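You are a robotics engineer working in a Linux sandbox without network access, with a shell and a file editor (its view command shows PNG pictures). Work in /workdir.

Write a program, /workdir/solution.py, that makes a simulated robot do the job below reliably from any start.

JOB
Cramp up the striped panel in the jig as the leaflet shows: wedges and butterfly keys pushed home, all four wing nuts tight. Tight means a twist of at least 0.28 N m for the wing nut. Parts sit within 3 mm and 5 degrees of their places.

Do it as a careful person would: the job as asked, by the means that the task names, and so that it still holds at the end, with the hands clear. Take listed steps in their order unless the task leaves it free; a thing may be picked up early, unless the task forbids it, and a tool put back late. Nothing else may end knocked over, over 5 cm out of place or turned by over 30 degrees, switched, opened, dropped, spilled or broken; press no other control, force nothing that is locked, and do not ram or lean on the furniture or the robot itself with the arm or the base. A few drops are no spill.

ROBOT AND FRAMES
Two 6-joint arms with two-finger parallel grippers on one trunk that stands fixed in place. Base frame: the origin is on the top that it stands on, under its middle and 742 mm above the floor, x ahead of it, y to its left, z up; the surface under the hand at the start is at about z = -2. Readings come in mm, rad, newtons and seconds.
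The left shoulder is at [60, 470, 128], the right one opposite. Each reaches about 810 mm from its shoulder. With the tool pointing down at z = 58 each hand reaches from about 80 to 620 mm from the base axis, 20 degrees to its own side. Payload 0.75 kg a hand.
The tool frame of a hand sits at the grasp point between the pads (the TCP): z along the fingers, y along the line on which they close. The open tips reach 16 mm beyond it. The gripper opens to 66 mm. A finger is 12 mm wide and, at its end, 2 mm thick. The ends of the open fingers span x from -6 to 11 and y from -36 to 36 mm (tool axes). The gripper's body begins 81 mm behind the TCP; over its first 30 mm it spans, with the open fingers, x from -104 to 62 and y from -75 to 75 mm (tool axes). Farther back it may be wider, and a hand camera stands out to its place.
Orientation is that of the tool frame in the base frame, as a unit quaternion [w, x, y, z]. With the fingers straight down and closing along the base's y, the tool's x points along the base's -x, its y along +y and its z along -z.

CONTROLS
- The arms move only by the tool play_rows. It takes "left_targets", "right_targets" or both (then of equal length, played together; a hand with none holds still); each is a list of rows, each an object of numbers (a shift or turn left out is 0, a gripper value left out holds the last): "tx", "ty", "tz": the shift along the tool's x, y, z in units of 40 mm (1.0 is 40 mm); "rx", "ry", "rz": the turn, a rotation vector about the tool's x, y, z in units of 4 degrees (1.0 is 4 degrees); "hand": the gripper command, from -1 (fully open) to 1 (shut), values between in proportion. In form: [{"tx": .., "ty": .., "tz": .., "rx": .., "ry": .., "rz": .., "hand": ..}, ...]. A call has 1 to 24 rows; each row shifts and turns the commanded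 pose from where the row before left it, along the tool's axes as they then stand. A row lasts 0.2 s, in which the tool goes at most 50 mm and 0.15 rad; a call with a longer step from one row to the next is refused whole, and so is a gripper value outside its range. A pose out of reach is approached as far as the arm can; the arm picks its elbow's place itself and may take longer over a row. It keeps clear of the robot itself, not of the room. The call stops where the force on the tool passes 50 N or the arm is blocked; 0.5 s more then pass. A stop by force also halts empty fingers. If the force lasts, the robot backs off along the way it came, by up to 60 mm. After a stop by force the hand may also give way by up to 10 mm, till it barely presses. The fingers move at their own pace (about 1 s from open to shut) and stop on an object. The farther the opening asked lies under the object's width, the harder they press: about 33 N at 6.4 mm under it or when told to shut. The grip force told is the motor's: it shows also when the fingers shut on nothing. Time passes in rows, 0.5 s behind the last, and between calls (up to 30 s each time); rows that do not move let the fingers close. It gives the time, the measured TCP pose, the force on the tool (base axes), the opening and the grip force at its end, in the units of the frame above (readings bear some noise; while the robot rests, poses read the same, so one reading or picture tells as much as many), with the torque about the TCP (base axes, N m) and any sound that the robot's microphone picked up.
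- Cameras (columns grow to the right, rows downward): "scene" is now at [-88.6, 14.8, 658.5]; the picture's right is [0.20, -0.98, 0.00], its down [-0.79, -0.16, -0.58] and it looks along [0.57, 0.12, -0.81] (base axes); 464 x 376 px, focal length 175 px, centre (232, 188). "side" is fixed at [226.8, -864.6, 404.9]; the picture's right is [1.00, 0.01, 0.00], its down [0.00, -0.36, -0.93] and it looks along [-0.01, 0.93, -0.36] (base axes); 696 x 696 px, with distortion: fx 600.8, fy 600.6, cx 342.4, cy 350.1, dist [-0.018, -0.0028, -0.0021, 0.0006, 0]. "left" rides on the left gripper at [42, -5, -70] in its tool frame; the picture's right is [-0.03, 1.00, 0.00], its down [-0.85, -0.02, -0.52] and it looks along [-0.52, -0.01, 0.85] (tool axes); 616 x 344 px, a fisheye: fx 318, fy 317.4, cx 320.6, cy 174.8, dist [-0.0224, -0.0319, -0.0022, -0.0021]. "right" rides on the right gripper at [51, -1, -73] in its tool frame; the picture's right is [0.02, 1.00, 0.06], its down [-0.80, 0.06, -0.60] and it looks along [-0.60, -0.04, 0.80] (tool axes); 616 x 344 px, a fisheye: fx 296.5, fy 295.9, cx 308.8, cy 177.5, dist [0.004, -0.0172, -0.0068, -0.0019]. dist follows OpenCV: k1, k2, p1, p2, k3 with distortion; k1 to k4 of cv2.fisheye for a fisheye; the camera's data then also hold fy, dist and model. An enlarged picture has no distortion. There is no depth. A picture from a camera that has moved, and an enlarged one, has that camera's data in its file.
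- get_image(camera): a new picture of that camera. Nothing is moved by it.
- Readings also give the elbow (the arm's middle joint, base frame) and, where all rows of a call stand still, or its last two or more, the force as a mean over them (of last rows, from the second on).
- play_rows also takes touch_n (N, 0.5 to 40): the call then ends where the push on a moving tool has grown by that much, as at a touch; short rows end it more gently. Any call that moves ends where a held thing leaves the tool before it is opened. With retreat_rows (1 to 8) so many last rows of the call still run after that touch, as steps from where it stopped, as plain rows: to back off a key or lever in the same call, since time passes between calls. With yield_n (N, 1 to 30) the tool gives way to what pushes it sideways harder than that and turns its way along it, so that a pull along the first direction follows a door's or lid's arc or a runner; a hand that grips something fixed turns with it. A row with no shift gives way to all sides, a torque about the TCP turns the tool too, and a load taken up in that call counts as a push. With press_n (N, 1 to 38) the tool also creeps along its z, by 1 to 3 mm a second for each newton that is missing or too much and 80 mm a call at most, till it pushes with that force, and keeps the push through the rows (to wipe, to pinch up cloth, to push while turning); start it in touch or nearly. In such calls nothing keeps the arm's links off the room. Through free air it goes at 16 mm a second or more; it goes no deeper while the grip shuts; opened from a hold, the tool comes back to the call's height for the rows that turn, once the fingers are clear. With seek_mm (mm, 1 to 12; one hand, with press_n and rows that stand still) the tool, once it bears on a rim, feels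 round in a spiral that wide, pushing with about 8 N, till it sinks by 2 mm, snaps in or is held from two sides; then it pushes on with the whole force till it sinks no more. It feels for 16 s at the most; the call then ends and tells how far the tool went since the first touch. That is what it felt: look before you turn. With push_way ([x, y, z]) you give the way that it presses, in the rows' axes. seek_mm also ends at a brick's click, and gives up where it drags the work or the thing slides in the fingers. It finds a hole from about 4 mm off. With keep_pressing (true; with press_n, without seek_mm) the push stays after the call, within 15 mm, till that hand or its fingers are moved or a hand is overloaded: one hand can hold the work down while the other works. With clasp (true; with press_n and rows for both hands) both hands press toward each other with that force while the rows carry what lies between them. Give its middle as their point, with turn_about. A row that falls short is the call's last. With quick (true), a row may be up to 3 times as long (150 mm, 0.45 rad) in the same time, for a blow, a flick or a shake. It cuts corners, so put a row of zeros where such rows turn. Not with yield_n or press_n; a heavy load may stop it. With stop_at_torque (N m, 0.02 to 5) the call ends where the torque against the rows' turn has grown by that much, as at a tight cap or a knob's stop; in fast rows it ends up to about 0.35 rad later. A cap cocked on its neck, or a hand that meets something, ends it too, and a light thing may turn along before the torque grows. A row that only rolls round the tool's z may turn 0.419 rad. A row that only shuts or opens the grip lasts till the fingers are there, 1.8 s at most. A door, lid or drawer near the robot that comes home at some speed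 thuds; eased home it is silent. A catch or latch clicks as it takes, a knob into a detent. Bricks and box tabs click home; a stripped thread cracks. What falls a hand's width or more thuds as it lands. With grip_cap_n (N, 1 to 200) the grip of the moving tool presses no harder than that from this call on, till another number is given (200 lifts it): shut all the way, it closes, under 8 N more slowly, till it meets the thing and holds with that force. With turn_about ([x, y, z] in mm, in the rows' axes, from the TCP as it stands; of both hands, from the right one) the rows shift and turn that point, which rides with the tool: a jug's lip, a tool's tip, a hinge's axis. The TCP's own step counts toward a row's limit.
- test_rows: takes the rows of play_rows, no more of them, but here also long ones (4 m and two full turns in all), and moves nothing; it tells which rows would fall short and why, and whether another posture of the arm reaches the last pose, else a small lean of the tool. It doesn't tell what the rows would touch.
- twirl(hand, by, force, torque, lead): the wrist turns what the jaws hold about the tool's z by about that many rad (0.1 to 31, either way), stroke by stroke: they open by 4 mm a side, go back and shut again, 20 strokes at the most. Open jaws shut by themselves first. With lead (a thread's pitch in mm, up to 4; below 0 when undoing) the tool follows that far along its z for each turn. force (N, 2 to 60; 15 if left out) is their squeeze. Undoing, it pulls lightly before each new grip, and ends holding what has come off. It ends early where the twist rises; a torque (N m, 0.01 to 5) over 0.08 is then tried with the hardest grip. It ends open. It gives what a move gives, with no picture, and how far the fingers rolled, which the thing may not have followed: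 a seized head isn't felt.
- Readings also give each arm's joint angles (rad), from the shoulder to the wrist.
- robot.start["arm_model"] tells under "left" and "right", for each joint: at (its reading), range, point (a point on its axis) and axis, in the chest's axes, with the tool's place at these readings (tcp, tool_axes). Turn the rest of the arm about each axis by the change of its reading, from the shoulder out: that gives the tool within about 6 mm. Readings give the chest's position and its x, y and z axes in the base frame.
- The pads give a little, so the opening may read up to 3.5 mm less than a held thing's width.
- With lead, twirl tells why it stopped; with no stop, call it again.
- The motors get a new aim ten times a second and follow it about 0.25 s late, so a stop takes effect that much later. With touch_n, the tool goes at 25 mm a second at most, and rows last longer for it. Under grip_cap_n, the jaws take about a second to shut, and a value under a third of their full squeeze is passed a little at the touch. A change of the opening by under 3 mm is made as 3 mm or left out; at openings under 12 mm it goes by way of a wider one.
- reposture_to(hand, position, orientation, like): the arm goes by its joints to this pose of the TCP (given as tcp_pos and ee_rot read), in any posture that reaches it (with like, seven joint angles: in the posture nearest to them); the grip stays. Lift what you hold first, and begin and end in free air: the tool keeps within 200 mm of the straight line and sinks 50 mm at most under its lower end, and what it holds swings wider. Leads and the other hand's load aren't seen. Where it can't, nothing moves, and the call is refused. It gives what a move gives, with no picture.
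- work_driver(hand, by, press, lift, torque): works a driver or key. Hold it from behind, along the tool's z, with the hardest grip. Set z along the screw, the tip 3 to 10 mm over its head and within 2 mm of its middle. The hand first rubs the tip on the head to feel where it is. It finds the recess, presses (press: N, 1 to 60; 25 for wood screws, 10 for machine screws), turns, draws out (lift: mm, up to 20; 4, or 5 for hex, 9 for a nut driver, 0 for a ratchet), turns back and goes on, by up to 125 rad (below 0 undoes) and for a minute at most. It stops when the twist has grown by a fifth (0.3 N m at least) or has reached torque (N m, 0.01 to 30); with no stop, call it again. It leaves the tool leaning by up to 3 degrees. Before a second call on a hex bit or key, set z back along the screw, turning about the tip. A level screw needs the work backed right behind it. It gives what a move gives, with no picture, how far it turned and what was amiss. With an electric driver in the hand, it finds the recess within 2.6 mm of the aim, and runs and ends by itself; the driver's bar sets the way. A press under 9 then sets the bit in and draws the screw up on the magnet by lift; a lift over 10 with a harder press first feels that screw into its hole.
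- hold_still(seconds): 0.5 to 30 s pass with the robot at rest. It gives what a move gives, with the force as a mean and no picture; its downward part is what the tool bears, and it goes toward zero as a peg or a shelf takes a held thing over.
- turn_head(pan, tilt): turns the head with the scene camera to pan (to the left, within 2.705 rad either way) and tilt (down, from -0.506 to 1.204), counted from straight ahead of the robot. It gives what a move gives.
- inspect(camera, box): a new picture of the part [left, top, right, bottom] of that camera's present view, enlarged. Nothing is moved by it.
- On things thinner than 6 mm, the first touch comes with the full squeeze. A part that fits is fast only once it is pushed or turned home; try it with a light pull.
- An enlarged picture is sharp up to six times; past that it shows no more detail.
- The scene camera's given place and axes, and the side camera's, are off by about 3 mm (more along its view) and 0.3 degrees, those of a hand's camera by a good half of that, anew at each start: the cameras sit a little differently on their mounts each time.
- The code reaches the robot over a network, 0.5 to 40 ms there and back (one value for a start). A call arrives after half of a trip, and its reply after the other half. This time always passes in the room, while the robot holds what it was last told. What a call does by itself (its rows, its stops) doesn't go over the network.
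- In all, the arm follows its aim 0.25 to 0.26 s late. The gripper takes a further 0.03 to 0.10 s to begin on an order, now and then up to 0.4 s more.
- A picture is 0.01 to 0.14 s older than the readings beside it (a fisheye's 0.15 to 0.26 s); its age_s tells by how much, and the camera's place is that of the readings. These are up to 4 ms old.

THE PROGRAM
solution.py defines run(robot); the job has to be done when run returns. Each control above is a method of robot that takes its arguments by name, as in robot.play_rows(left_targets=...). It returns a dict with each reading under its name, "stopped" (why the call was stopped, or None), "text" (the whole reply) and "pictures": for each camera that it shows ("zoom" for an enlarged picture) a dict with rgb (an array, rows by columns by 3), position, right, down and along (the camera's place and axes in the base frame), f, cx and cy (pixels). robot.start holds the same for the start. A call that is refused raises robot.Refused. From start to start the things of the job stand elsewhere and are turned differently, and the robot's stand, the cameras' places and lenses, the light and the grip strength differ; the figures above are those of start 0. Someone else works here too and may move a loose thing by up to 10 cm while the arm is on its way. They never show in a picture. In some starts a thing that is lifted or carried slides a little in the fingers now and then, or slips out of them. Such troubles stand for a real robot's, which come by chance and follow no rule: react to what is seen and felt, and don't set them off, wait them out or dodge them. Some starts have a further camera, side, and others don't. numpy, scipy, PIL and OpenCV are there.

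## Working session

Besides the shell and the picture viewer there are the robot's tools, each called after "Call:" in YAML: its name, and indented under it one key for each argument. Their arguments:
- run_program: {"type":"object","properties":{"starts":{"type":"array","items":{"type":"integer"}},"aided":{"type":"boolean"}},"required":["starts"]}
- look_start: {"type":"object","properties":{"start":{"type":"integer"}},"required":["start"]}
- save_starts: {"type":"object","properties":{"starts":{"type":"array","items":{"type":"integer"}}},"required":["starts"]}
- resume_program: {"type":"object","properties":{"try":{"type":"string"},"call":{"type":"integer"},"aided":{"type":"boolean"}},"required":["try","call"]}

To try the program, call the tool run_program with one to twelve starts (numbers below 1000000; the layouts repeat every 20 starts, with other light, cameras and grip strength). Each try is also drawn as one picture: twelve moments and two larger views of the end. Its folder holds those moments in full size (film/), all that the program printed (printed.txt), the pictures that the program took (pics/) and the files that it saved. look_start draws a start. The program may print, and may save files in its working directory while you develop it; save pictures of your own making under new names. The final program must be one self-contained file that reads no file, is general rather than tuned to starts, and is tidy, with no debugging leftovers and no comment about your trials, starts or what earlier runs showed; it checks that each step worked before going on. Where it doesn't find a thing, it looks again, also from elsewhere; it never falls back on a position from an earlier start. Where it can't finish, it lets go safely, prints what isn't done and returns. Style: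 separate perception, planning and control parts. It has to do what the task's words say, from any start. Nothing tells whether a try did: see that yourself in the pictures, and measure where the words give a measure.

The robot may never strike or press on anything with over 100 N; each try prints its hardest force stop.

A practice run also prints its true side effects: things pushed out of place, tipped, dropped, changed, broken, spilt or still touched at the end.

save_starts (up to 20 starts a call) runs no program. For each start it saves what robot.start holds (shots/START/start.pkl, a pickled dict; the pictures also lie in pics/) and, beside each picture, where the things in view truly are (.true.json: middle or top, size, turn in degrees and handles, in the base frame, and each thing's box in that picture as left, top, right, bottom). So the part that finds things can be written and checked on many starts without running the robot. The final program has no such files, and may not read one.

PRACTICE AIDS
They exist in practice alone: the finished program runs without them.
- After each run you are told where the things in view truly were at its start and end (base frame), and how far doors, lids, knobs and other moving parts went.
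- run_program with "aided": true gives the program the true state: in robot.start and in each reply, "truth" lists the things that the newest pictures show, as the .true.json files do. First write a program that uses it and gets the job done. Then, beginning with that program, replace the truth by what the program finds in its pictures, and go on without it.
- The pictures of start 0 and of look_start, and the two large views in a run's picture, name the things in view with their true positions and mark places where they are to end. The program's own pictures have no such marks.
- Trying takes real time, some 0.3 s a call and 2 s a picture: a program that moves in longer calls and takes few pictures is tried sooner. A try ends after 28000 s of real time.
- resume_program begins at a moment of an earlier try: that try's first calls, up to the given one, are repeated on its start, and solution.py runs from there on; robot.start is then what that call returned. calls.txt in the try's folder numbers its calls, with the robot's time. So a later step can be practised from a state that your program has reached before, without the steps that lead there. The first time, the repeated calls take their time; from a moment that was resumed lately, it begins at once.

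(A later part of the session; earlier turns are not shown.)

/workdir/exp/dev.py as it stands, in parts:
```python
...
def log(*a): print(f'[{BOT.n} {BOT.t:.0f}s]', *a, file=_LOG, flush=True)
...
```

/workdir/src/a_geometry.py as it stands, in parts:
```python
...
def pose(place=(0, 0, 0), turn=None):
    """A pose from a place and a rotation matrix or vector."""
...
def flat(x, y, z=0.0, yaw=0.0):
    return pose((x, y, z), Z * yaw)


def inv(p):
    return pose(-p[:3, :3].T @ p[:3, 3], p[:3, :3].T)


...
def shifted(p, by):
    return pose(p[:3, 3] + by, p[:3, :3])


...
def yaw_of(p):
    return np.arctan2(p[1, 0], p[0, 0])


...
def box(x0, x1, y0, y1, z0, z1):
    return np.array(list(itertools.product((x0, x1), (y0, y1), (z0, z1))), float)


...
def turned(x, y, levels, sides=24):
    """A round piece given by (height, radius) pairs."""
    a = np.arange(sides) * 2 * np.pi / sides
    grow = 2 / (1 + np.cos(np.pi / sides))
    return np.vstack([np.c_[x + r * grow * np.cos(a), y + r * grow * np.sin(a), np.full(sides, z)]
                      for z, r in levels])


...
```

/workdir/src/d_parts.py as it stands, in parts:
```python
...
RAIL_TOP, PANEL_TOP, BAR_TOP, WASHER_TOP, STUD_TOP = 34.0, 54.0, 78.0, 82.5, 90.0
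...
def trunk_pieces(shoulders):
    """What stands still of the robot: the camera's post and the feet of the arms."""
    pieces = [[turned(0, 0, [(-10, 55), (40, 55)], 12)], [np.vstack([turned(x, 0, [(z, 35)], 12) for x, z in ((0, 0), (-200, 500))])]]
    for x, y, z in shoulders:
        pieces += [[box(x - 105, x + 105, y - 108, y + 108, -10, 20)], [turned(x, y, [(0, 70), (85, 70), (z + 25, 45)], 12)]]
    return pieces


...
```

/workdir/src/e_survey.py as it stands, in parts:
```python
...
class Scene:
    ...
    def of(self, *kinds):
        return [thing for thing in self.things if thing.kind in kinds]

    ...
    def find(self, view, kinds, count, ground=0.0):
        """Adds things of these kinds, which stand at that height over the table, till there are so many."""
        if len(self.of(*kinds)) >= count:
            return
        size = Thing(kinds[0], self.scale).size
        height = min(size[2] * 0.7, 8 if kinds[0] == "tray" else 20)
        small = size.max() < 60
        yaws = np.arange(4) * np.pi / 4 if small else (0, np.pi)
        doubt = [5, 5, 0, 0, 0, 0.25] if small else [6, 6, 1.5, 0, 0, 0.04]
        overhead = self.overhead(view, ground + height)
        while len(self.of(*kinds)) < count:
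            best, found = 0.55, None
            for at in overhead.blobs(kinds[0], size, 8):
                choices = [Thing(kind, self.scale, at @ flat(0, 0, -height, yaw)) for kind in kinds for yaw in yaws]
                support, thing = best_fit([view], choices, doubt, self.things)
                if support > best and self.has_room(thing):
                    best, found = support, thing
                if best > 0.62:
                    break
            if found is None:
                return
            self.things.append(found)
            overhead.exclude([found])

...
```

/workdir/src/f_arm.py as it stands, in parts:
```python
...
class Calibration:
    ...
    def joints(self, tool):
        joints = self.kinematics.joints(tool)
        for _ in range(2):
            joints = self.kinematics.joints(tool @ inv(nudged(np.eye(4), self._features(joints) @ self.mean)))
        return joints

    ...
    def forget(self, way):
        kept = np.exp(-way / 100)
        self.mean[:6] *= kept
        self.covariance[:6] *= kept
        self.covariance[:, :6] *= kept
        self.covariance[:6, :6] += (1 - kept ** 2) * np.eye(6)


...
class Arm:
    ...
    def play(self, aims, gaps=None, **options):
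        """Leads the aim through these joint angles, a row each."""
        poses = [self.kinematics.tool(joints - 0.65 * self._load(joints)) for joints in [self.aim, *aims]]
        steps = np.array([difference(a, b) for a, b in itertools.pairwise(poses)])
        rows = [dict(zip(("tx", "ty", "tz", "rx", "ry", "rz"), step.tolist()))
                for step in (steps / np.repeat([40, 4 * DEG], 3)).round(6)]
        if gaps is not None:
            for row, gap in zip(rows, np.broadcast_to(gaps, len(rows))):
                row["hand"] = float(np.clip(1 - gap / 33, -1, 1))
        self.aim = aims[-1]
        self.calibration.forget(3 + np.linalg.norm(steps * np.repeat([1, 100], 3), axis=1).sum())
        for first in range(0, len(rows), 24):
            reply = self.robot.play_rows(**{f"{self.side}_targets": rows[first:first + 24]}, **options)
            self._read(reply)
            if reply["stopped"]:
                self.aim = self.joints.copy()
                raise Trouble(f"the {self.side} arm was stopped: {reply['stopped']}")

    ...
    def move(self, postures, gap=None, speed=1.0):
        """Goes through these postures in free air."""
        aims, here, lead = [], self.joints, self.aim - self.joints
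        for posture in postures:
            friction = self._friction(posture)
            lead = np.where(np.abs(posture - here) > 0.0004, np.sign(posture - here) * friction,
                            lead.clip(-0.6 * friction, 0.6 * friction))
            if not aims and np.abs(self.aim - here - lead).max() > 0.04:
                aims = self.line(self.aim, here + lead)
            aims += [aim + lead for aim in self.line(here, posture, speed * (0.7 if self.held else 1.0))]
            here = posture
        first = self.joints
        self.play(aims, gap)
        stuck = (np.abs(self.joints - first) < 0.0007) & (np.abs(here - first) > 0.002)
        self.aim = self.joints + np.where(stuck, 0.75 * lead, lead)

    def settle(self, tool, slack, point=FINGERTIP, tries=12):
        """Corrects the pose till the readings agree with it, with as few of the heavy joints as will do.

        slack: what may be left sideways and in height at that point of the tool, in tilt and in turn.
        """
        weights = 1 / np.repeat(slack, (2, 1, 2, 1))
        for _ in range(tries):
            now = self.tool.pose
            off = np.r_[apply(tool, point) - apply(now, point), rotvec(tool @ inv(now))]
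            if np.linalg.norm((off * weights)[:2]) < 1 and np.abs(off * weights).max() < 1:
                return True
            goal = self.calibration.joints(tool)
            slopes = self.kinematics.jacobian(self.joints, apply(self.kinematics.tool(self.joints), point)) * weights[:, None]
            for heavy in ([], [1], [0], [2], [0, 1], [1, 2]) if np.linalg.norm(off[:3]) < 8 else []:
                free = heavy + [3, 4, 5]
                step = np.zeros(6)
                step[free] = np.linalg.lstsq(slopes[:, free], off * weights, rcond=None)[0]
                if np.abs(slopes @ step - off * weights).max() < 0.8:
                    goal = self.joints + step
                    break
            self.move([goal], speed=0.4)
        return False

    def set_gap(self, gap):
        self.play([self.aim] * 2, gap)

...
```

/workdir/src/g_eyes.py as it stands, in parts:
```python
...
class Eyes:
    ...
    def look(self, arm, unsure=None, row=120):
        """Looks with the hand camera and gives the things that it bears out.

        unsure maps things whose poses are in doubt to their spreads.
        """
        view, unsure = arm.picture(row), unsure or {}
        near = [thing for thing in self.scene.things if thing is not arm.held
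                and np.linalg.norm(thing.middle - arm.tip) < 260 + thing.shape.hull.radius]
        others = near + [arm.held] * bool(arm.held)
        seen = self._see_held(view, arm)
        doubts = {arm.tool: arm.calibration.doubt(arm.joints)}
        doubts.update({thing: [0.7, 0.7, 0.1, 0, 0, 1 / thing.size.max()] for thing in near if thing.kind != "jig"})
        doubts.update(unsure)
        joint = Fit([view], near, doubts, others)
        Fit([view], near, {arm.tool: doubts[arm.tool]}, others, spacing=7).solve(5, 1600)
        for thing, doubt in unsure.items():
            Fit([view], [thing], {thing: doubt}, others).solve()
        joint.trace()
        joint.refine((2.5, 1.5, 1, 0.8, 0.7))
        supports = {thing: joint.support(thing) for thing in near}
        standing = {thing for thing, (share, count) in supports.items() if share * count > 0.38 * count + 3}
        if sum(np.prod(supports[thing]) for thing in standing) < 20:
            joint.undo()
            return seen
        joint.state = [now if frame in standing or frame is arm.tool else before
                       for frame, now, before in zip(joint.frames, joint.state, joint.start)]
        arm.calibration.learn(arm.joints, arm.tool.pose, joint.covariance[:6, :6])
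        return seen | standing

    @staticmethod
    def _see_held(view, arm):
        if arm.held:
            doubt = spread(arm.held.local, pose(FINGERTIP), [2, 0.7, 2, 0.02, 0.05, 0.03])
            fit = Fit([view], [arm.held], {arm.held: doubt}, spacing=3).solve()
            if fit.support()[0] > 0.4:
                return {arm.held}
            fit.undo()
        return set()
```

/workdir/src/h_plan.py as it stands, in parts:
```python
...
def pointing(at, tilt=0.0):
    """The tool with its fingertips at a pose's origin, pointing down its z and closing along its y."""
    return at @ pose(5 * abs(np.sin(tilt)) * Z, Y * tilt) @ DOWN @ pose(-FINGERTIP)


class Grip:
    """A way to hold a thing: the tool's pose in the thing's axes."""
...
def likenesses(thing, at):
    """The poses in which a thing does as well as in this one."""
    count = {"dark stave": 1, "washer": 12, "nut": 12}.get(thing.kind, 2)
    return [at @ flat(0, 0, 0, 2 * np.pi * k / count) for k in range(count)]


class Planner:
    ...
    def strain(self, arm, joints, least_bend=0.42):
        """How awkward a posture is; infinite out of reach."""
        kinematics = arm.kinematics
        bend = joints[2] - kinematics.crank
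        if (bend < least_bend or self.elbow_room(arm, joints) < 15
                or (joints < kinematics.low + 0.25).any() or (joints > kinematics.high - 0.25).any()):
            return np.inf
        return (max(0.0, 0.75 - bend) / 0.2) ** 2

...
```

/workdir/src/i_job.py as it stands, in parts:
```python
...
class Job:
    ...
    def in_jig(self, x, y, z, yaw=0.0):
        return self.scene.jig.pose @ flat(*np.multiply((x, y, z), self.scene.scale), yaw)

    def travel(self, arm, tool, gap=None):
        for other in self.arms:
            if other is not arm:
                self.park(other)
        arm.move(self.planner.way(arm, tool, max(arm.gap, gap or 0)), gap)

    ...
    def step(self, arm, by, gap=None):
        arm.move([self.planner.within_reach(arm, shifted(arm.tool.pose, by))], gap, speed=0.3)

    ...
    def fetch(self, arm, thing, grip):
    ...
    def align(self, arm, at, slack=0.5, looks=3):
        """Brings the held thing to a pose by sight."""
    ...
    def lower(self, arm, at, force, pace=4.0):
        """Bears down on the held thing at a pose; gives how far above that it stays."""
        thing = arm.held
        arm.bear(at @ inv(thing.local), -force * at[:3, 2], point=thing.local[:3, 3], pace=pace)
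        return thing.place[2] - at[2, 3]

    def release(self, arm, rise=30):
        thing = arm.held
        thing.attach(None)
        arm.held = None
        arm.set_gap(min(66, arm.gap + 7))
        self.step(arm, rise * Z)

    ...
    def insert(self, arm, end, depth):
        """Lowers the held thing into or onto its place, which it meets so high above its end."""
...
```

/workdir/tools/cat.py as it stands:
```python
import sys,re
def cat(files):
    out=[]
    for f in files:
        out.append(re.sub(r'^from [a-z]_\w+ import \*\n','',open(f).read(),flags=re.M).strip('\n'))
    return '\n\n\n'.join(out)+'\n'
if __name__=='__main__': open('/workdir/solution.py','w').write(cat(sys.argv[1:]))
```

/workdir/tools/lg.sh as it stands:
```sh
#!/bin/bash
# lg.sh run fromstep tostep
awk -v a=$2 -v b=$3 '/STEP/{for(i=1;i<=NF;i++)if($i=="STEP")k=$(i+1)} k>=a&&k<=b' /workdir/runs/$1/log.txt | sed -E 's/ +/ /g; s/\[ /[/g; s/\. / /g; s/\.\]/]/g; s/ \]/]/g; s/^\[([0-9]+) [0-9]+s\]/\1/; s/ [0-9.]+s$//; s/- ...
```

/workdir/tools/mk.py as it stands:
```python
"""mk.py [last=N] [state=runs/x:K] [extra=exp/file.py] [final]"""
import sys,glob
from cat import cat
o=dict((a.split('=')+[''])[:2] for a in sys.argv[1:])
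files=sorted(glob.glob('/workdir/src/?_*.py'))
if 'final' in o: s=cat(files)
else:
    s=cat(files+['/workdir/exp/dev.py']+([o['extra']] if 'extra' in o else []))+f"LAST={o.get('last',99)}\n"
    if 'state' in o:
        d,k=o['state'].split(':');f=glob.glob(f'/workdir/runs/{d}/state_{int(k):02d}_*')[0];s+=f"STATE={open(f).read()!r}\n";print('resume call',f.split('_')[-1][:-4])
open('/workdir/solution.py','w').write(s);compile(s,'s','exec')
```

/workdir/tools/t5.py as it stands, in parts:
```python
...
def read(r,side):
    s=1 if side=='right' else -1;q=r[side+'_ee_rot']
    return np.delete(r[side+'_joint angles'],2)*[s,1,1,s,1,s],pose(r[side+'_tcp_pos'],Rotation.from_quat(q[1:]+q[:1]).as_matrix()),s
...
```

View /workdir/view/a.png

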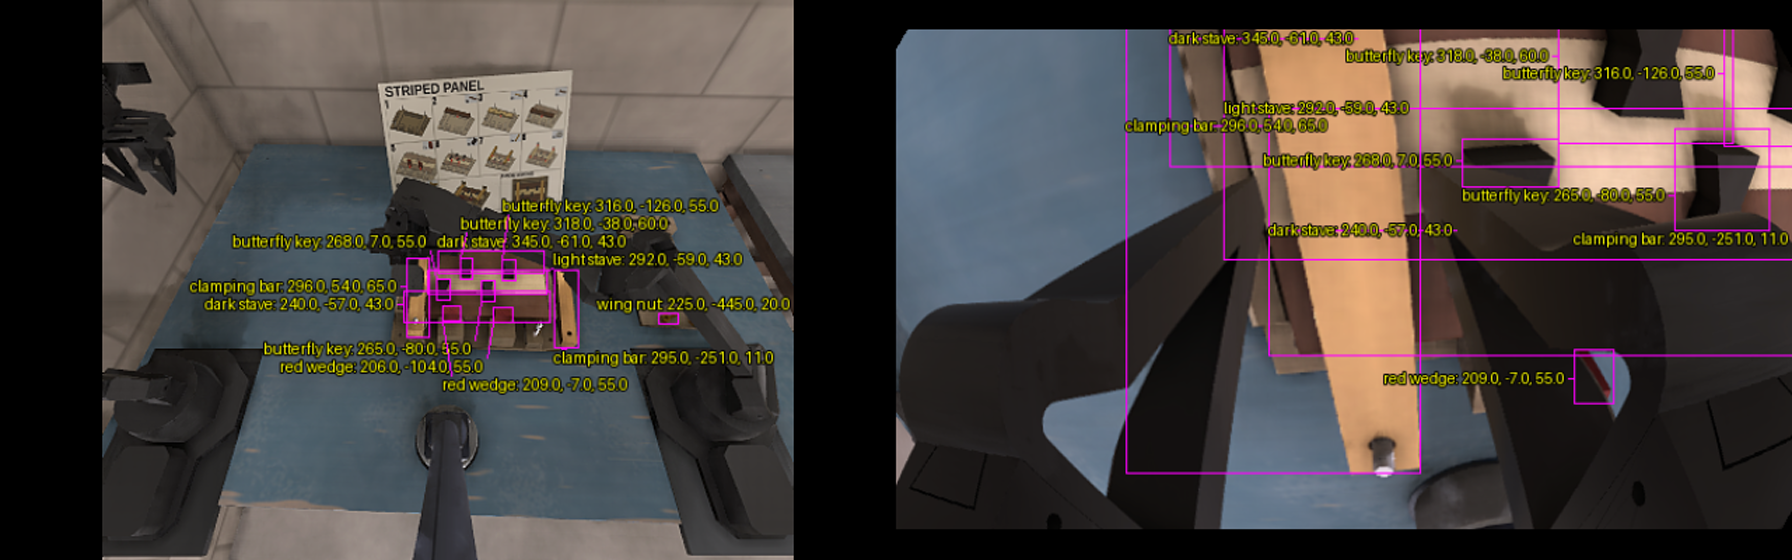

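```bash
cd /workdir && python - <<'E'
def sub(f,*pairs):
    s=open(f).read()
    for a,b in pairs:
        assert a in s,(f,a);s=s.replace(a,b)
    open(f,'w').write(s)
open('tools/ed.py','w').write('''def sub(f,*pairs):
    f='/workdir/'+f;s=open(f).read()
    for a,b in pairs:
        assert s.count(a)==1,(f,s.count(a),a);s=s.replace(a,b)
    open(f,'w').write(s)
def between(f,a,b,new):
    f='/workdir/'+f;s=open(f).read();i=s.index(a);j=s.index(b,i+1) if b else len(s);open(f,'w').write(s[:i]+new+s[j:])
''')
sub('src/d_parts.py',("[[box(x - 105, x + 105, y - 108, y + 108, -10, 20)], [turned(x, y, [(0, 70), (85, 70), (z + 25, 45)], 12)]]",
 "[[turned(x, y, [(-10, radius), (top, radius)], 12)] for radius, top in ((105, 11), (65, 82), (35, z + 25))]"))
sub('src/g_eyes.py',("seen = self._see_held(view, arm)\n        doubts","doubts"),
("        for thing, doubt in unsure.items():","        seen = self._see_held(view, arm, near)\n        for thing, doubt in unsure.items():"),
("def _see_held(view, arm):","def _see_held(view, arm, others):"),("{arm.held: doubt}, spacing=3)","{arm.held: doubt}, others, spacing=3)"),("< 260 + thing","< 170 + thing"))
sub('src/e_survey.py',("[6, 6, 1.5, 0, 0, 0.04]","[6, 6, 0.3, 0, 0, 0.04]"))
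sub('src/f_arm.py',("lead.clip(-0.6 * friction, 0.6 * friction)","lead.clip(-0.3 * friction, 0.3 * friction)"),
("        first = self.joints\n        self.play(aims, gap)\n","""        first = self.joints
        if len(aims) == 1:  # Very short steps are not followed, so the aim takes a detour within the waist's friction.
            aims.insert(0, aims[0] - np.copysign(0.005, lead[0]) * np.eye(6)[0])
        self.play(aims, gap)
"""),
("goal = self.joints + step\n","goal = self.joints + 0.85 * step\n"),("tries=12","tries=7"),
("self.calibration.forget(3 + np","self.calibration.forget(1 + np"))
sub('src/h_plan.py',("(max(0.0, 0.75 - bend) / 0.2) ** 2","(max(0.0, 1.0 - bend) / 0.22) ** 2"))
E
cat > exp/nut.py <<'E'
def EXTRA():
    J = JOB; sc = J.scene.scale; arm = J.arms[1]
    thing = J.scene.of('nut')[0]
    grips = [Grip(flat(0, 0, 5 * sc, yaw) @ pose(-4 * X), 0, 39 * sc) for yaw in (np.pi / 2, -np.pi / 2)]
    grip = min(grips, key=lambda g: abs(arm.calibration.joints(thing.pose @ g.tool)[5]))
    J.fetch(arm, thing, grip)
    end = min(likenesses(thing, J.in_jig(106, -112, STUD_TOP)), key=lambda e: abs(arm.calibration.joints(e @ grip.tool)[5] + 2.3))
    J.travel(arm, shifted(end, 25 * Z) @ inv(thing.local))
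    J.align(arm, shifted(end, 3 * Z), 0.6)
    for f, a in ((1.5, 0 * X), (2, X), (2, -X), (2, Y), (2, -Y), (4, 0 * X)):
        log('height', J.lower(arm, shifted(end, a - 1.5 * Z), f))
    J.eyes.look(arm)
    for k in range(10):
        arm.play([arm.aim + np.eye(6)[5] * 0.15 * i for i in (1, 2, 3)])
        log('turn', k, 'lag', ((arm.aim - arm.joints) * 1e3).round(), 'off', (thing.place - end[:3, 3]).round(1), arm.moment, arm.gap)
        if k % 3 == 0: J.eyes.look(arm)
    J.lower(arm, thing.pose, 0)
    J.release(arm)
    J.eyes.look(arm, {thing: [1, 1, 2, 0.03, 0.03, 0.1]})
E
python tools/mk.py state=011_start2:12 last=12 extra=exp/nut.py
```

```text
resume call 637
```

Call:
resume_program:
  try: "011_start2"
  call: 637

```text
start 2: the program ran to its end; ended at 878 s after 40 calls; force stops 0; side effects: none; picture: runs/015_start2/film.png
truly, at the start (base frame, mm): dark stave middle [105.0, 232.0, 9.0], turned -108.0 degrees; light stave middle [253.0, 256.0, 9.0], turned -74.0 degrees; dark stave middle [374.0, 245.0, 9.0], turned -79.0 degrees; butterfly key middle [508.0, 166.0, 11.0], turned -70.0 degrees; butterfly key middle [497.0, 249.0, 11.0], turned -102.0 degrees; butterfly key middle [453.0, 189.0, 11.0], turned -69.0 degrees; butterfly key middle [493.0, 316.0, 11.0], turned -65.0 degrees; clamping bar middle [230.0, -296.0, 11.0], turned 5.0 degrees; clamping bar middle [361.0, -376.0, 11.0], turned 4.0 degrees; red wedge middle [557.0, -446.0, 47.0], turned 94.0 degrees; red wedge middle [562.0, -516.0, 47.0], turned 94.0 degrees; thick washer middle [437.0, -455.0, 21.0], turned -81.0 degrees; thick washer middle [443.0, -525.0, 21.0], turned -93.0 degrees; thick washer middle [497.0, -451.0, 21.0], turned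 -71.0 degrees; thick washer middle [501.0, -520.0, 21.0], turned -89.0 degrees; wing nut middle [307.0, -473.0, 20.0], turned 31.0 degrees
truly, at the end (base frame, mm): dark stave middle [369.0, -80.0, 45.0], turned 97.0 degrees; light stave middle [316.0, -86.0, 44.0], turned -83.0 degrees; dark stave middle [263.0, -93.0, 45.0], turned -83.0 degrees; butterfly key middle [292.0, -112.0, 58.0], turned -83.0 degrees; butterfly key middle [340.0, -60.0, 57.0], turned -83.0 degrees; butterfly key middle [349.0, -149.0, 59.0], turned -83.0 degrees; butterfly key middle [281.0, -23.0, 57.0], turned 97.0 degrees; clamping bar middle [301.0, 27.0, 67.0], turned -173.0 degrees; clamping bar middle [329.0, -201.0, 69.0], turned -173.0 degrees; red wedge middle [225.0, -47.0, 56.0], turned 97.0 degrees; red wedge middle [237.0, -145.0, 56.0], turned 97.0 degrees; thick washer middle [436.0, -455.0, 21.0], turned -81.0 degrees; thick washer middle [442.0, -524.0, 21.0], turned -93.0 degrees; thick washer middle [496.0, -450.0, 21.0], turned -70.0 degrees; thick washer middle [437.0, -188.0, 83.0], turned -111.0 degrees; wing nut middle [306.0, -472.0, 20.0], turned 31.0 degrees
DONE 677 856
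```

```bash
cd /workdir; tools/lg.sh 015_start2 12 12 | sed -E 's/dtool.*jig [0-9.]+\/[0-9]+//' ; python tools/show.py 015_start2 642 653 660 667 674 -1 k=0.8 c=3
```

```text
637 STEP 12 EXTRA [] real 788
640 look r  nut 0.86/111 [0.4 -0.2 0 0 0 -0.1] injig [18.7 -389.1 7.8 0 0 16.9]
641 settle 1 calls True [0.3 0.4 1.6] [-0.3 0 -0.1] bend 1.93
642 look r  nut 0.87/128 [-0.1 0 0 0 0 0.1] injig [18.5 -389.1 7.8 0 0 16.9]
643 settle 1 calls True [-0.4 0.5 -0.3] [0.2 0 0.4] bend 1.95
644 gap 0 -> 38.1 32.5 N
646 look r  held 0.85/146 [0.3 -0.3 0.1 -0.2 -0.1 0.1] injig [16.9 -391 36.6 -0.2 0.5 16.9]
650 look r  held 0.86/145 [-0.2 0.2 -0.1 0 -0.2 0.1] injig [107.3 -110.4 116.5 0.4 0 -120.2]
651 settle 1 calls True [-0.2 0.4 0.9] [0.3 0.2 -0.3] bend 1.17
652 look r  held 0.87/145 [0.1 0.2 0.1 -0.1 0 -0.1] injig [105.9 -111.7 93.8 0.4 0 -119.8]
652 settle 0 calls True [-0.2 0.3 0.9] [0.3 0.1 -0.2] bend 1.17
653 bear [0 0 -1.5] off [-0.6 0.3 1.2] [-0.1 -0.2 0.1] F [0.9 1.8 8.9] gap 38.1
653 height 1.1841974464000202
654 bear [0 0 -2] off [-1.6 0.4 1.1] [-0.1 -0.2 0.1] F [-0.8 0.5 7.5] gap 38.1
654 height 1.0696497394652766
655 bear [0 0 -2] off [0.4 0.3 1.1] [-0.2 -0.2 0.1] F [1.3 1.8 5.4] gap 38.1
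655 height 1.0855871242681587
656 bear [0 0 -2] off [-0.1 -1.1 -0.3] [-0.2 0 0.1] F [-4.2 -3.2 5.6] gap 38.1
656 height -0.30529078813995625
657 bear [0 0 -2] off [-0.1 0.7 -0.3] [-0.1 -0.1 0.1] F [5.5 5.7 3.7] gap 38.1
657 height -0.32911470181174707
658 bear [0 0 -4] off [-0.1 -0.3 -0.3] [-0.1 -0.1 0.1] F [2.4 1.9 10.5] gap 38.1
658 height -0.33756454428889526
659 look r  held 0.85/145 [-0.1 -0.2 0 -0.4 0.3 0.2] injig [105.8 -112.1 88.4 0 0.7 -119.9]
660 turn 0 lag [2 17 13 -1 -5 8] off [0 -0.1 -1.8] [0.14 -0.1 0.13] 38.1
661 look r  held 0.83/144 [0.1 0.1 0 -0.1 -0.1 -0.1] injig [105.8 -111.9 88.2 -0.3 0.7 -145.1]
662 turn 1 lag [2 17 13 -1 -9 8] off [-0.3 -0.2 -2] [0.06 -0.3 0.13] 38.1
663 turn 2 lag [1 16 14 0 -13 7] off [-0.2 -0.2 -2.1] [0.15 -0.2 0.15] 38.1
664 turn 3 lag [0 16 13 -3 -15 8] off [-0.4 -0.3 -2.3] [0.11 -0.16 0.13] 38.1
665 look r  held 0.80/142 [-0.1 -0.5 0.3 0.1 0.2 -0.2] injig [105.9 -112.2 88.4 -0.2 -0.2 137.3]
666 turn 4 lag [-1 16 12 -6 -15 9] off [-0.1 0 -1.9] [0.18 0.21 0.17] 38.1
667 turn 5 lag [-1 16 13 -9 -14 11] off [0 -0.2 -2] [0.23 -0.01 0.19] 38.1
668 turn 6 lag [-3 15 13 -9 -12 6] off [-0.1 -0.1 -2.1] [0.01 0.16 0.13] 38.1
669 look r  held 0.77/145 [0 -0.5 -0.3 0.1 -0.3 0.2] injig [106 -112.1 87.9 -0.2 -0.1 60.3]
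670 turn 7 lag [-4 16 12 -7 -7 11] off [0 -0.5 -2.4] [-0.34 0.41 0.24] 38.1
671 turn 8 lag [-3 15 13 -7 -3 7] off [0.1 -0.8 -2.7] [-0.17 0.58 0.19] 38.1
672 turn 9 lag [-3 14 13 -5 1 8] off [-0.1 -0.7 -2.8] [-0.09 0.44 0.17] 38.1
673 look r  held 0.86/144 [-0.1 0.3 0.1 0.1 0.2 0.1] injig [105.6 -112.4 86.7 -0.1 -0.1 -16.8]
674 bear [0 0 0] off [0 0 0.2] [0.1 0 0.2] F [-8.4 -6 -3.6] gap 38.1
675 gap 45.1 -> 45.1 0.0 N
677 look r  nut 0.82/120 [0.1 0 -0.2 0.1 0 0.2] injig [105.7 -112.4 86.7 -0.1 0.1 -16.8]
```

View /workdir/view/a.png

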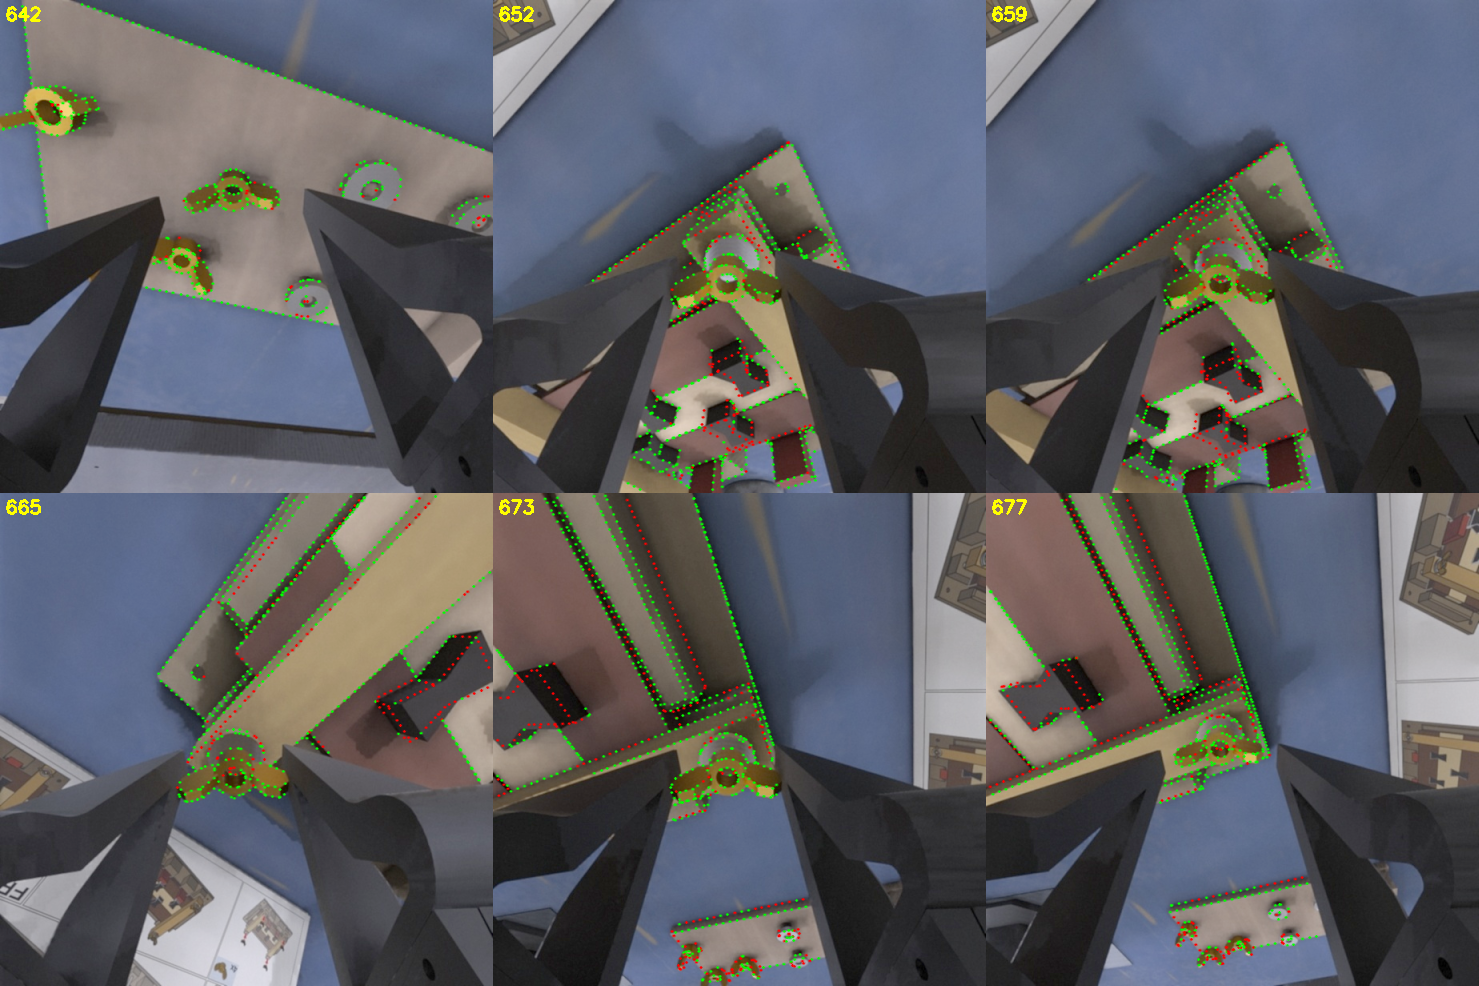

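```bash
cd /workdir && python - <<'E'
import sys;sys.path.insert(0,'tools')
from ed import *
between('exp/nut.py',"    for k in range(10):",None,'''    R = np.eye(6)[5]
    J.lower(arm, thing.pose, 0)
    J.release(arm, 26)
    J.eyes.look(arm, {thing: [1, 1, 2, 0.03, 0.03, 0.1]})
    stud = J.in_jig(106, -112, WASHER_TOP + 6)
    tool = min([pointing(flat(*stud[:3, 3], yaw_of(thing.pose) + a) @ pose(-4 * X)) for a in (0, np.pi)], key=lambda t: abs(arm.calibration.joints(t)[5] + 1.5))
    arm.settle(shifted(tool, 28 * Z), (2, 2, .02, .05)); arm.set_gap(25)
    J.eyes.look(arm, {thing: [1, 1, 2, 0.03, 0.03, 0.1]})
    arm.settle(tool, (1, 1.5, .02, .05))
    for stroke in range(7):
        for k in range(12):
            arm.play([arm.aim + R * np.pi / 24 * i for i in (1, 2)])
            lag = (arm.aim - arm.joints)[5]
            log('turn', stroke, k, 'lag', round(lag * 1e3), 'off', (arm.tool.place - tool[:3, 3]).round(1), arm.moment[2], arm.gap)
            if lag > 0.045: break
        J.eyes.look(arm)
        if lag > 0.045: break
        arm.set_gap(50); arm.play([arm.aim - R * np.pi / 24 * i for i in range(1, 25)]); arm.set_gap(25)
    arm.play([arm.aim - R * 0.14]); arm.set_gap(50); J.step(arm, 30 * Z); J.eyes.look(arm)
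''')
E
python tools/mk.py state=011_start2:12 last=12 extra=exp/nut.py
```

```text
resume call 637
```

Call:
resume_program:
  try: "011_start2"
  call: 637

```text
start 2: the program ran to its end; ended at 1028 s after 158 calls; force stops 0; side effects: none; picture: runs/016_start2/film.png
truly, at the start (base frame, mm): dark stave middle [105.0, 232.0, 9.0], turned -108.0 degrees; light stave middle [253.0, 256.0, 9.0], turned -74.0 degrees; dark stave middle [374.0, 245.0, 9.0], turned -79.0 degrees; butterfly key middle [508.0, 166.0, 11.0], turned -70.0 degrees; butterfly key middle [497.0, 249.0, 11.0], turned -102.0 degrees; butterfly key middle [453.0, 189.0, 11.0], turned -69.0 degrees; butterfly key middle [493.0, 316.0, 11.0], turned -65.0 degrees; clamping bar middle [230.0, -296.0, 11.0], turned 5.0 degrees; clamping bar middle [361.0, -376.0, 11.0], turned 4.0 degrees; red wedge middle [557.0, -446.0, 47.0], turned 94.0 degrees; red wedge middle [562.0, -516.0, 47.0], turned 94.0 degrees; thick washer middle [437.0, -455.0, 21.0], turned -81.0 degrees; thick washer middle [443.0, -525.0, 21.0], turned -93.0 degrees; thick washer middle [497.0, -451.0, 21.0], turned -71.0 degrees; thick washer middle [501.0, -520.0, 21.0], turned -89.0 degrees; wing nut middle [307.0, -473.0, 20.0], turned 31.0 degrees
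truly, at the end (base frame, mm): dark stave middle [369.0, -80.0, 45.0], turned 97.0 degrees; light stave middle [316.0, -86.0, 44.0], turned -83.0 degrees; dark stave middle [263.0, -93.0, 45.0], turned -83.0 degrees; butterfly key middle [292.0, -112.0, 58.0], turned -83.0 degrees; butterfly key middle [340.0, -60.0, 57.0], turned -83.0 degrees; butterfly key middle [349.0, -149.0, 59.0], turned -83.0 degrees; butterfly key middle [281.0, -23.0, 57.0], turned 97.0 degrees; clamping bar middle [301.0, 27.0, 67.0], turned -173.0 degrees; clamping bar middle [329.0, -201.0, 69.0], turned -173.0 degrees; red wedge middle [225.0, -47.0, 56.0], turned 97.0 degrees; red wedge middle [237.0, -145.0, 56.0], turned 97.0 degrees; thick washer middle [436.0, -455.0, 21.0], turned -81.0 degrees; thick washer middle [442.0, -524.0, 21.0], turned -93.0 degrees; thick washer middle [496.0, -450.0, 21.0], turned -70.0 degrees; thick washer middle [437.0, -188.0, 83.0], turned -111.0 degrees; wing nut middle [306.0, -472.0, 20.0], turned 31.0 degrees
DONE 795 194
```

```bash
cd /workdir; tools/lg.sh 016_start2 12 12 | sed -E 's/dtool.*jig [0-9.]+\/[0-9]+//' | grep -v bear | tail -n +12; python tools/show.py 016_start2 -6 -5 -4 -3 -2 -1 k=0.8 c=3 raw
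```

```text
660 look r  held 0.88/147 [-0.6 0 -0.5 0 0.3 -0.3] injig [106.3 -112.1 93.3 -0.2 -0.2 -120.6]
660 settle 0 calls True [0.3 -0.1 0.4] [-0.3 0 0.6] bend 1.15
661 height -0.03512156297472302
662 height -0.043735525180323975
663 height 0.02614078403927067
664 height -0.23108045811501654
665 height -0.14060103004764812
666 height -0.23514207597520453
667 look r  held 0.87/147 [0.6 -0.4 0 -0.4 0.3 0.1] injig [105.9 -112 88.5 0.2 0.6 -119.7]
669 gap 45.1 -> 45.1 0.1 N
671 look r  nut 0.83/118 [-0.1 0 -0.2 0 0 -0] injig [105.9 -111.9 88.3 0.1 0.6 -119.7]
675 settle 4 calls True [0.6 0.6 0.6] [0 -1.2 0.4] bend 1.14
676 gap 25 -> 25.2 0.0 N
677 look r  nut 0.75/116 [0 0.2 -0.2 0.2 0.2 0.3] injig [106.1 -112 88.1 0.4 0.5 -119.4]
679 settle 2 calls True [-0.2 0.2 -1.1] [0.1 0.5 -0.4] bend 1.18
680 turn 0 0 lag 6 off [-0.6 -0.1 -2.5] 0.11 25.2
681 turn 0 1 lag 0 off [-0.1 -0.7 -2.6] 0.08 25.2
682 turn 0 2 lag 5 off [-0.6 -1.4 -2.7] 0.09 25.2
683 turn 0 3 lag 5 off [0.4 -2 -2.7] 0.16 25.5
684 turn 0 4 lag 1 off [0.1 -2.1 -2.6] 0.13 25.5
685 turn 0 5 lag 1 off [-0.7 -2.1 -2.7] 0.1 24.6
686 turn 0 6 lag 2 off [-0.8 -1.8 -2.7] 0.11 25.2
687 turn 0 7 lag 5 off [-1.1 -1.5 -2.6] 0.12 25.2
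688 turn 0 8 lag 6 off [-1.5 -1.1 -2.6] 0.14 24.9
689 turn 0 9 lag 8 off [-1.7 -1.1 -2.6] 0.17 24.9
690 turn 0 10 lag 8 off [-1.9 -0.7 -2.7] 0.1 24.9
691 turn 0 11 lag 3 off [-1.8 -0.2 -2.5] 0.09 24.9
692 look r 
693 gap 50 -> 49.8 0.1 N
695 gap 25 -> 24.9 0.0 N
696 turn 1 0 lag 10 off [1.1 -0.5 -3.3] 0.13 24.9
697 turn 1 1 lag 4 off [1.4 -1 -3.3] 0.1 24.9
698 turn 1 2 lag 7 off [1.3 -1.4 -3.3] 0.14 24.9
699 turn 1 3 lag 8 off [0.7 -1.8 -3.8] 0.12 24.9
700 turn 1 4 lag 7 off [0.5 -1.9 -3.8] 0.15 24.9
701 turn 1 5 lag 6 off [0.3 -2 -3.8] 0.13 24.9
702 turn 1 6 lag 8 off [-0.3 -2.2 -3.5] 0.15 25.2
703 turn 1 7 lag 5 off [-0.6 -2.1 -3.5] 0.11 25.2
704 turn 1 8 lag 4 off [-0.9 -2 -3.5] 0.12 25.2
705 turn 1 9 lag 8 off [-1.2 -1.6 -3.6] 0.17 24.9
706 turn 1 10 lag 6 off [-1.8 -1.5 -3.6] 0.06 24.9
707 turn 1 11 lag 4 off [-2 -1.2 -3.6] 0.11 24.9
708 look r 
709 gap 50 -> 50.1 0.0 N
711 gap 25 -> 25.2 0.1 N
712 turn 2 0 lag 1 off [0.7 -1.2 -3.8] 0.13 25.2
713 turn 2 1 lag 3 off [0.8 -1.5 -3.9] 0.09 25.2
714 turn 2 2 lag 4 off [0.7 -2 -3.8] 0.19 25.2
715 turn 2 3 lag 5 off [0.3 -2.1 -3.9] 0.18 25.2
716 turn 2 4 lag 3 off [0 -2 -4] 0.13 25.2
717 turn 2 5 lag 7 off [-0.6 -2 -4] 0.13 25.2
718 turn 2 6 lag 9 off [-0.8 -2.1 -4] 0.13 25.5
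719 turn 2 7 lag 8 off [-1.2 -1.9 -4] 0.16 25.2
720 turn 2 8 lag 7 off [-1.5 -1.5 -3.9] 0.15 25.2
721 turn 2 9 lag 6 off [-1.7 -1.1 -3.9] 0.14 25.2
722 turn 2 10 lag 7 off [-2.2 -0.7 -3.8] 0.13 25.2
723 turn 2 11 lag 4 off [-2.2 -0.3 -3.8] 0.11 25.2
724 look r 
725 gap 50 -> 50.4 0.0 N
727 gap 25 -> 25.5 0.5 N
728 turn 3 0 lag 6 off [1.5 -2.1 -4] 0.11 25.5
729 turn 3 1 lag 3 off [1 -2.3 -4.3] 0.14 25.2
730 turn 3 2 lag 7 off [0.3 -2.7 -4.2] 0.09 25.5
731 turn 3 3 lag 4 off [-0.1 -2.6 -4.3] 0.11 25.5
732 turn 3 4 lag 1 off [-0.5 -2.4 -4.3] 0.16 25.5
733 turn 3 5 lag 10 off [-0.9 -2.2 -4.4] 0.17 25.5
734 turn 3 6 lag 4 off [-1.6 -2.1 -4.1] 0.14 25.8
735 turn 3 7 lag 3 off [-2 -1.7 -4.1] 0.14 25.5
736 turn 3 8 lag 3 off [-2.3 -1.1 -4.4] 0.12 25.5
737 turn 3 9 lag 5 off [-2.6 -0.6 -4.3] 0.15 25.5
738 turn 3 10 lag 5 off [-2.7 -0.1 -4.3] 0.15 25.5
739 turn 3 11 lag 3 off [-3 0.1 -4.3] 0.1 25.2
740 look r 
741 gap 50 -> 50.4 0.0 N
743 gap 25 -> 25.5 0.4 N
744 turn 4 0 lag -2 off [-0.2 -0.6 -4.2] 0.09 25.5
745 turn 4 1 lag 5 off [0.1 -0.8 -4.2] 0.14 25.5
746 turn 4 2 lag 4 off [0.1 -1.4 -4.2] 0.17 25.2
747 turn 4 3 lag 5 off [0.9 -1.9 -4.4] 0.11 25.5
748 turn 4 4 lag 6 off [0.6 -2 -4.3] 0.15 25.5
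749 turn 4 5 lag 8 off [-0.2 -2.7 -4.4] 0.11 24.9
750 turn 4 6 lag 3 off [-0.6 -2.5 -4.3] 0.15 24.9
751 turn 4 7 lag 6 off [-1.2 -2 -4.3] 0.12 24.9
752 turn 4 8 lag 7 off [-1.7 -1.9 -4.2] 0.16 24.9
753 turn 4 9 lag 5 off [-2.2 -1.4 -4] 0.12 24.9
754 turn 4 10 lag 7 off [-2.4 -1 -3.9] 0.12 24.9
755 turn 4 11 lag 8 off [-2.4 -0.4 -4.3] 0.16 24.9
756 look r 
757 gap 50 -> 49.8 0.1 N
759 gap 25 -> 24.9 0.0 N
760 turn 5 0 lag 3 off [0.9 -0.6 -3.9] 0.13 24.9
761 turn 5 1 lag 4 off [0.7 -1.1 -3.9] 0.13 24.9
762 turn 5 2 lag 7 off [0.6 -1.8 -3.8] 0.13 24.9
763 turn 5 3 lag 9 off [0.4 -2.7 -3.7] 0.19 24.9
764 turn 5 4 lag 7 off [0 -2.6 -3.7] 0.11 24.9
765 turn 5 5 lag 4 off [0.6 -2 -3.9] 0.17 25.2
766 turn 5 6 lag 11 off [0.1 -2.3 -3.9] 0.18 25.2
767 turn 5 7 lag 5 off [-0.6 -2.3 -4.1] 0.12 25.2
768 turn 5 8 lag 7 off [-1.1 -2 -4] 0.12 25.2
769 turn 5 9 lag 5 off [-1.5 -1.9 -4] 0.1 25.2
770 turn 5 10 lag 4 off [-1.9 -1.6 -3.9] 0.12 25.2
771 turn 5 11 lag 6 off [-2.1 -1.2 -3.9] 0.14 25.2
772 look r 
773 gap 50 -> 50.1 0.0 N
775 gap 25 -> 25.2 0.3 N
776 turn 6 0 lag 5 off [1.8 -2.7 -4] 0.15 25.5
777 turn 6 1 lag 6 off [1 -3.2 -4.1] 0.15 25.2
778 turn 6 2 lag 5 off [0.2 -3.4 -4.2] 0.11 25.2
779 turn 6 3 lag 4 off [-0.5 -3.5 -4.2] 0.11 25.2
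780 turn 6 4 lag 7 off [-1 -3.2 -4.1] 0.05 25.5
781 turn 6 5 lag 4 off [-1.2 -2.6 -4.2] 0.15 25.5
782 turn 6 6 lag 10 off [-1.8 -2.3 -4.6] 0.16 25.5
783 turn 6 7 lag 7 off [-2.3 -1.9 -4.6] 0.13 25.5
784 turn 6 8 lag 11 off [-2.5 -1.5 -4.5] 0.16 25.5
785 turn 6 9 lag 7 off [-2.6 -0.6 -4.4] 0.16 25.5
786 turn 6 10 lag 10 off [-2.7 -0.1 -4.4] 0.12 25.5
787 turn 6 11 lag 10 off [-2.9 0.3 -4.4] 0.15 25.5
788 look r 
789 gap 50 -> 50.4 0.0 N
791 gap 25 -> 25.5 0.3 N
793 gap 50 -> 50.4 0.1 N
795 look r 
```

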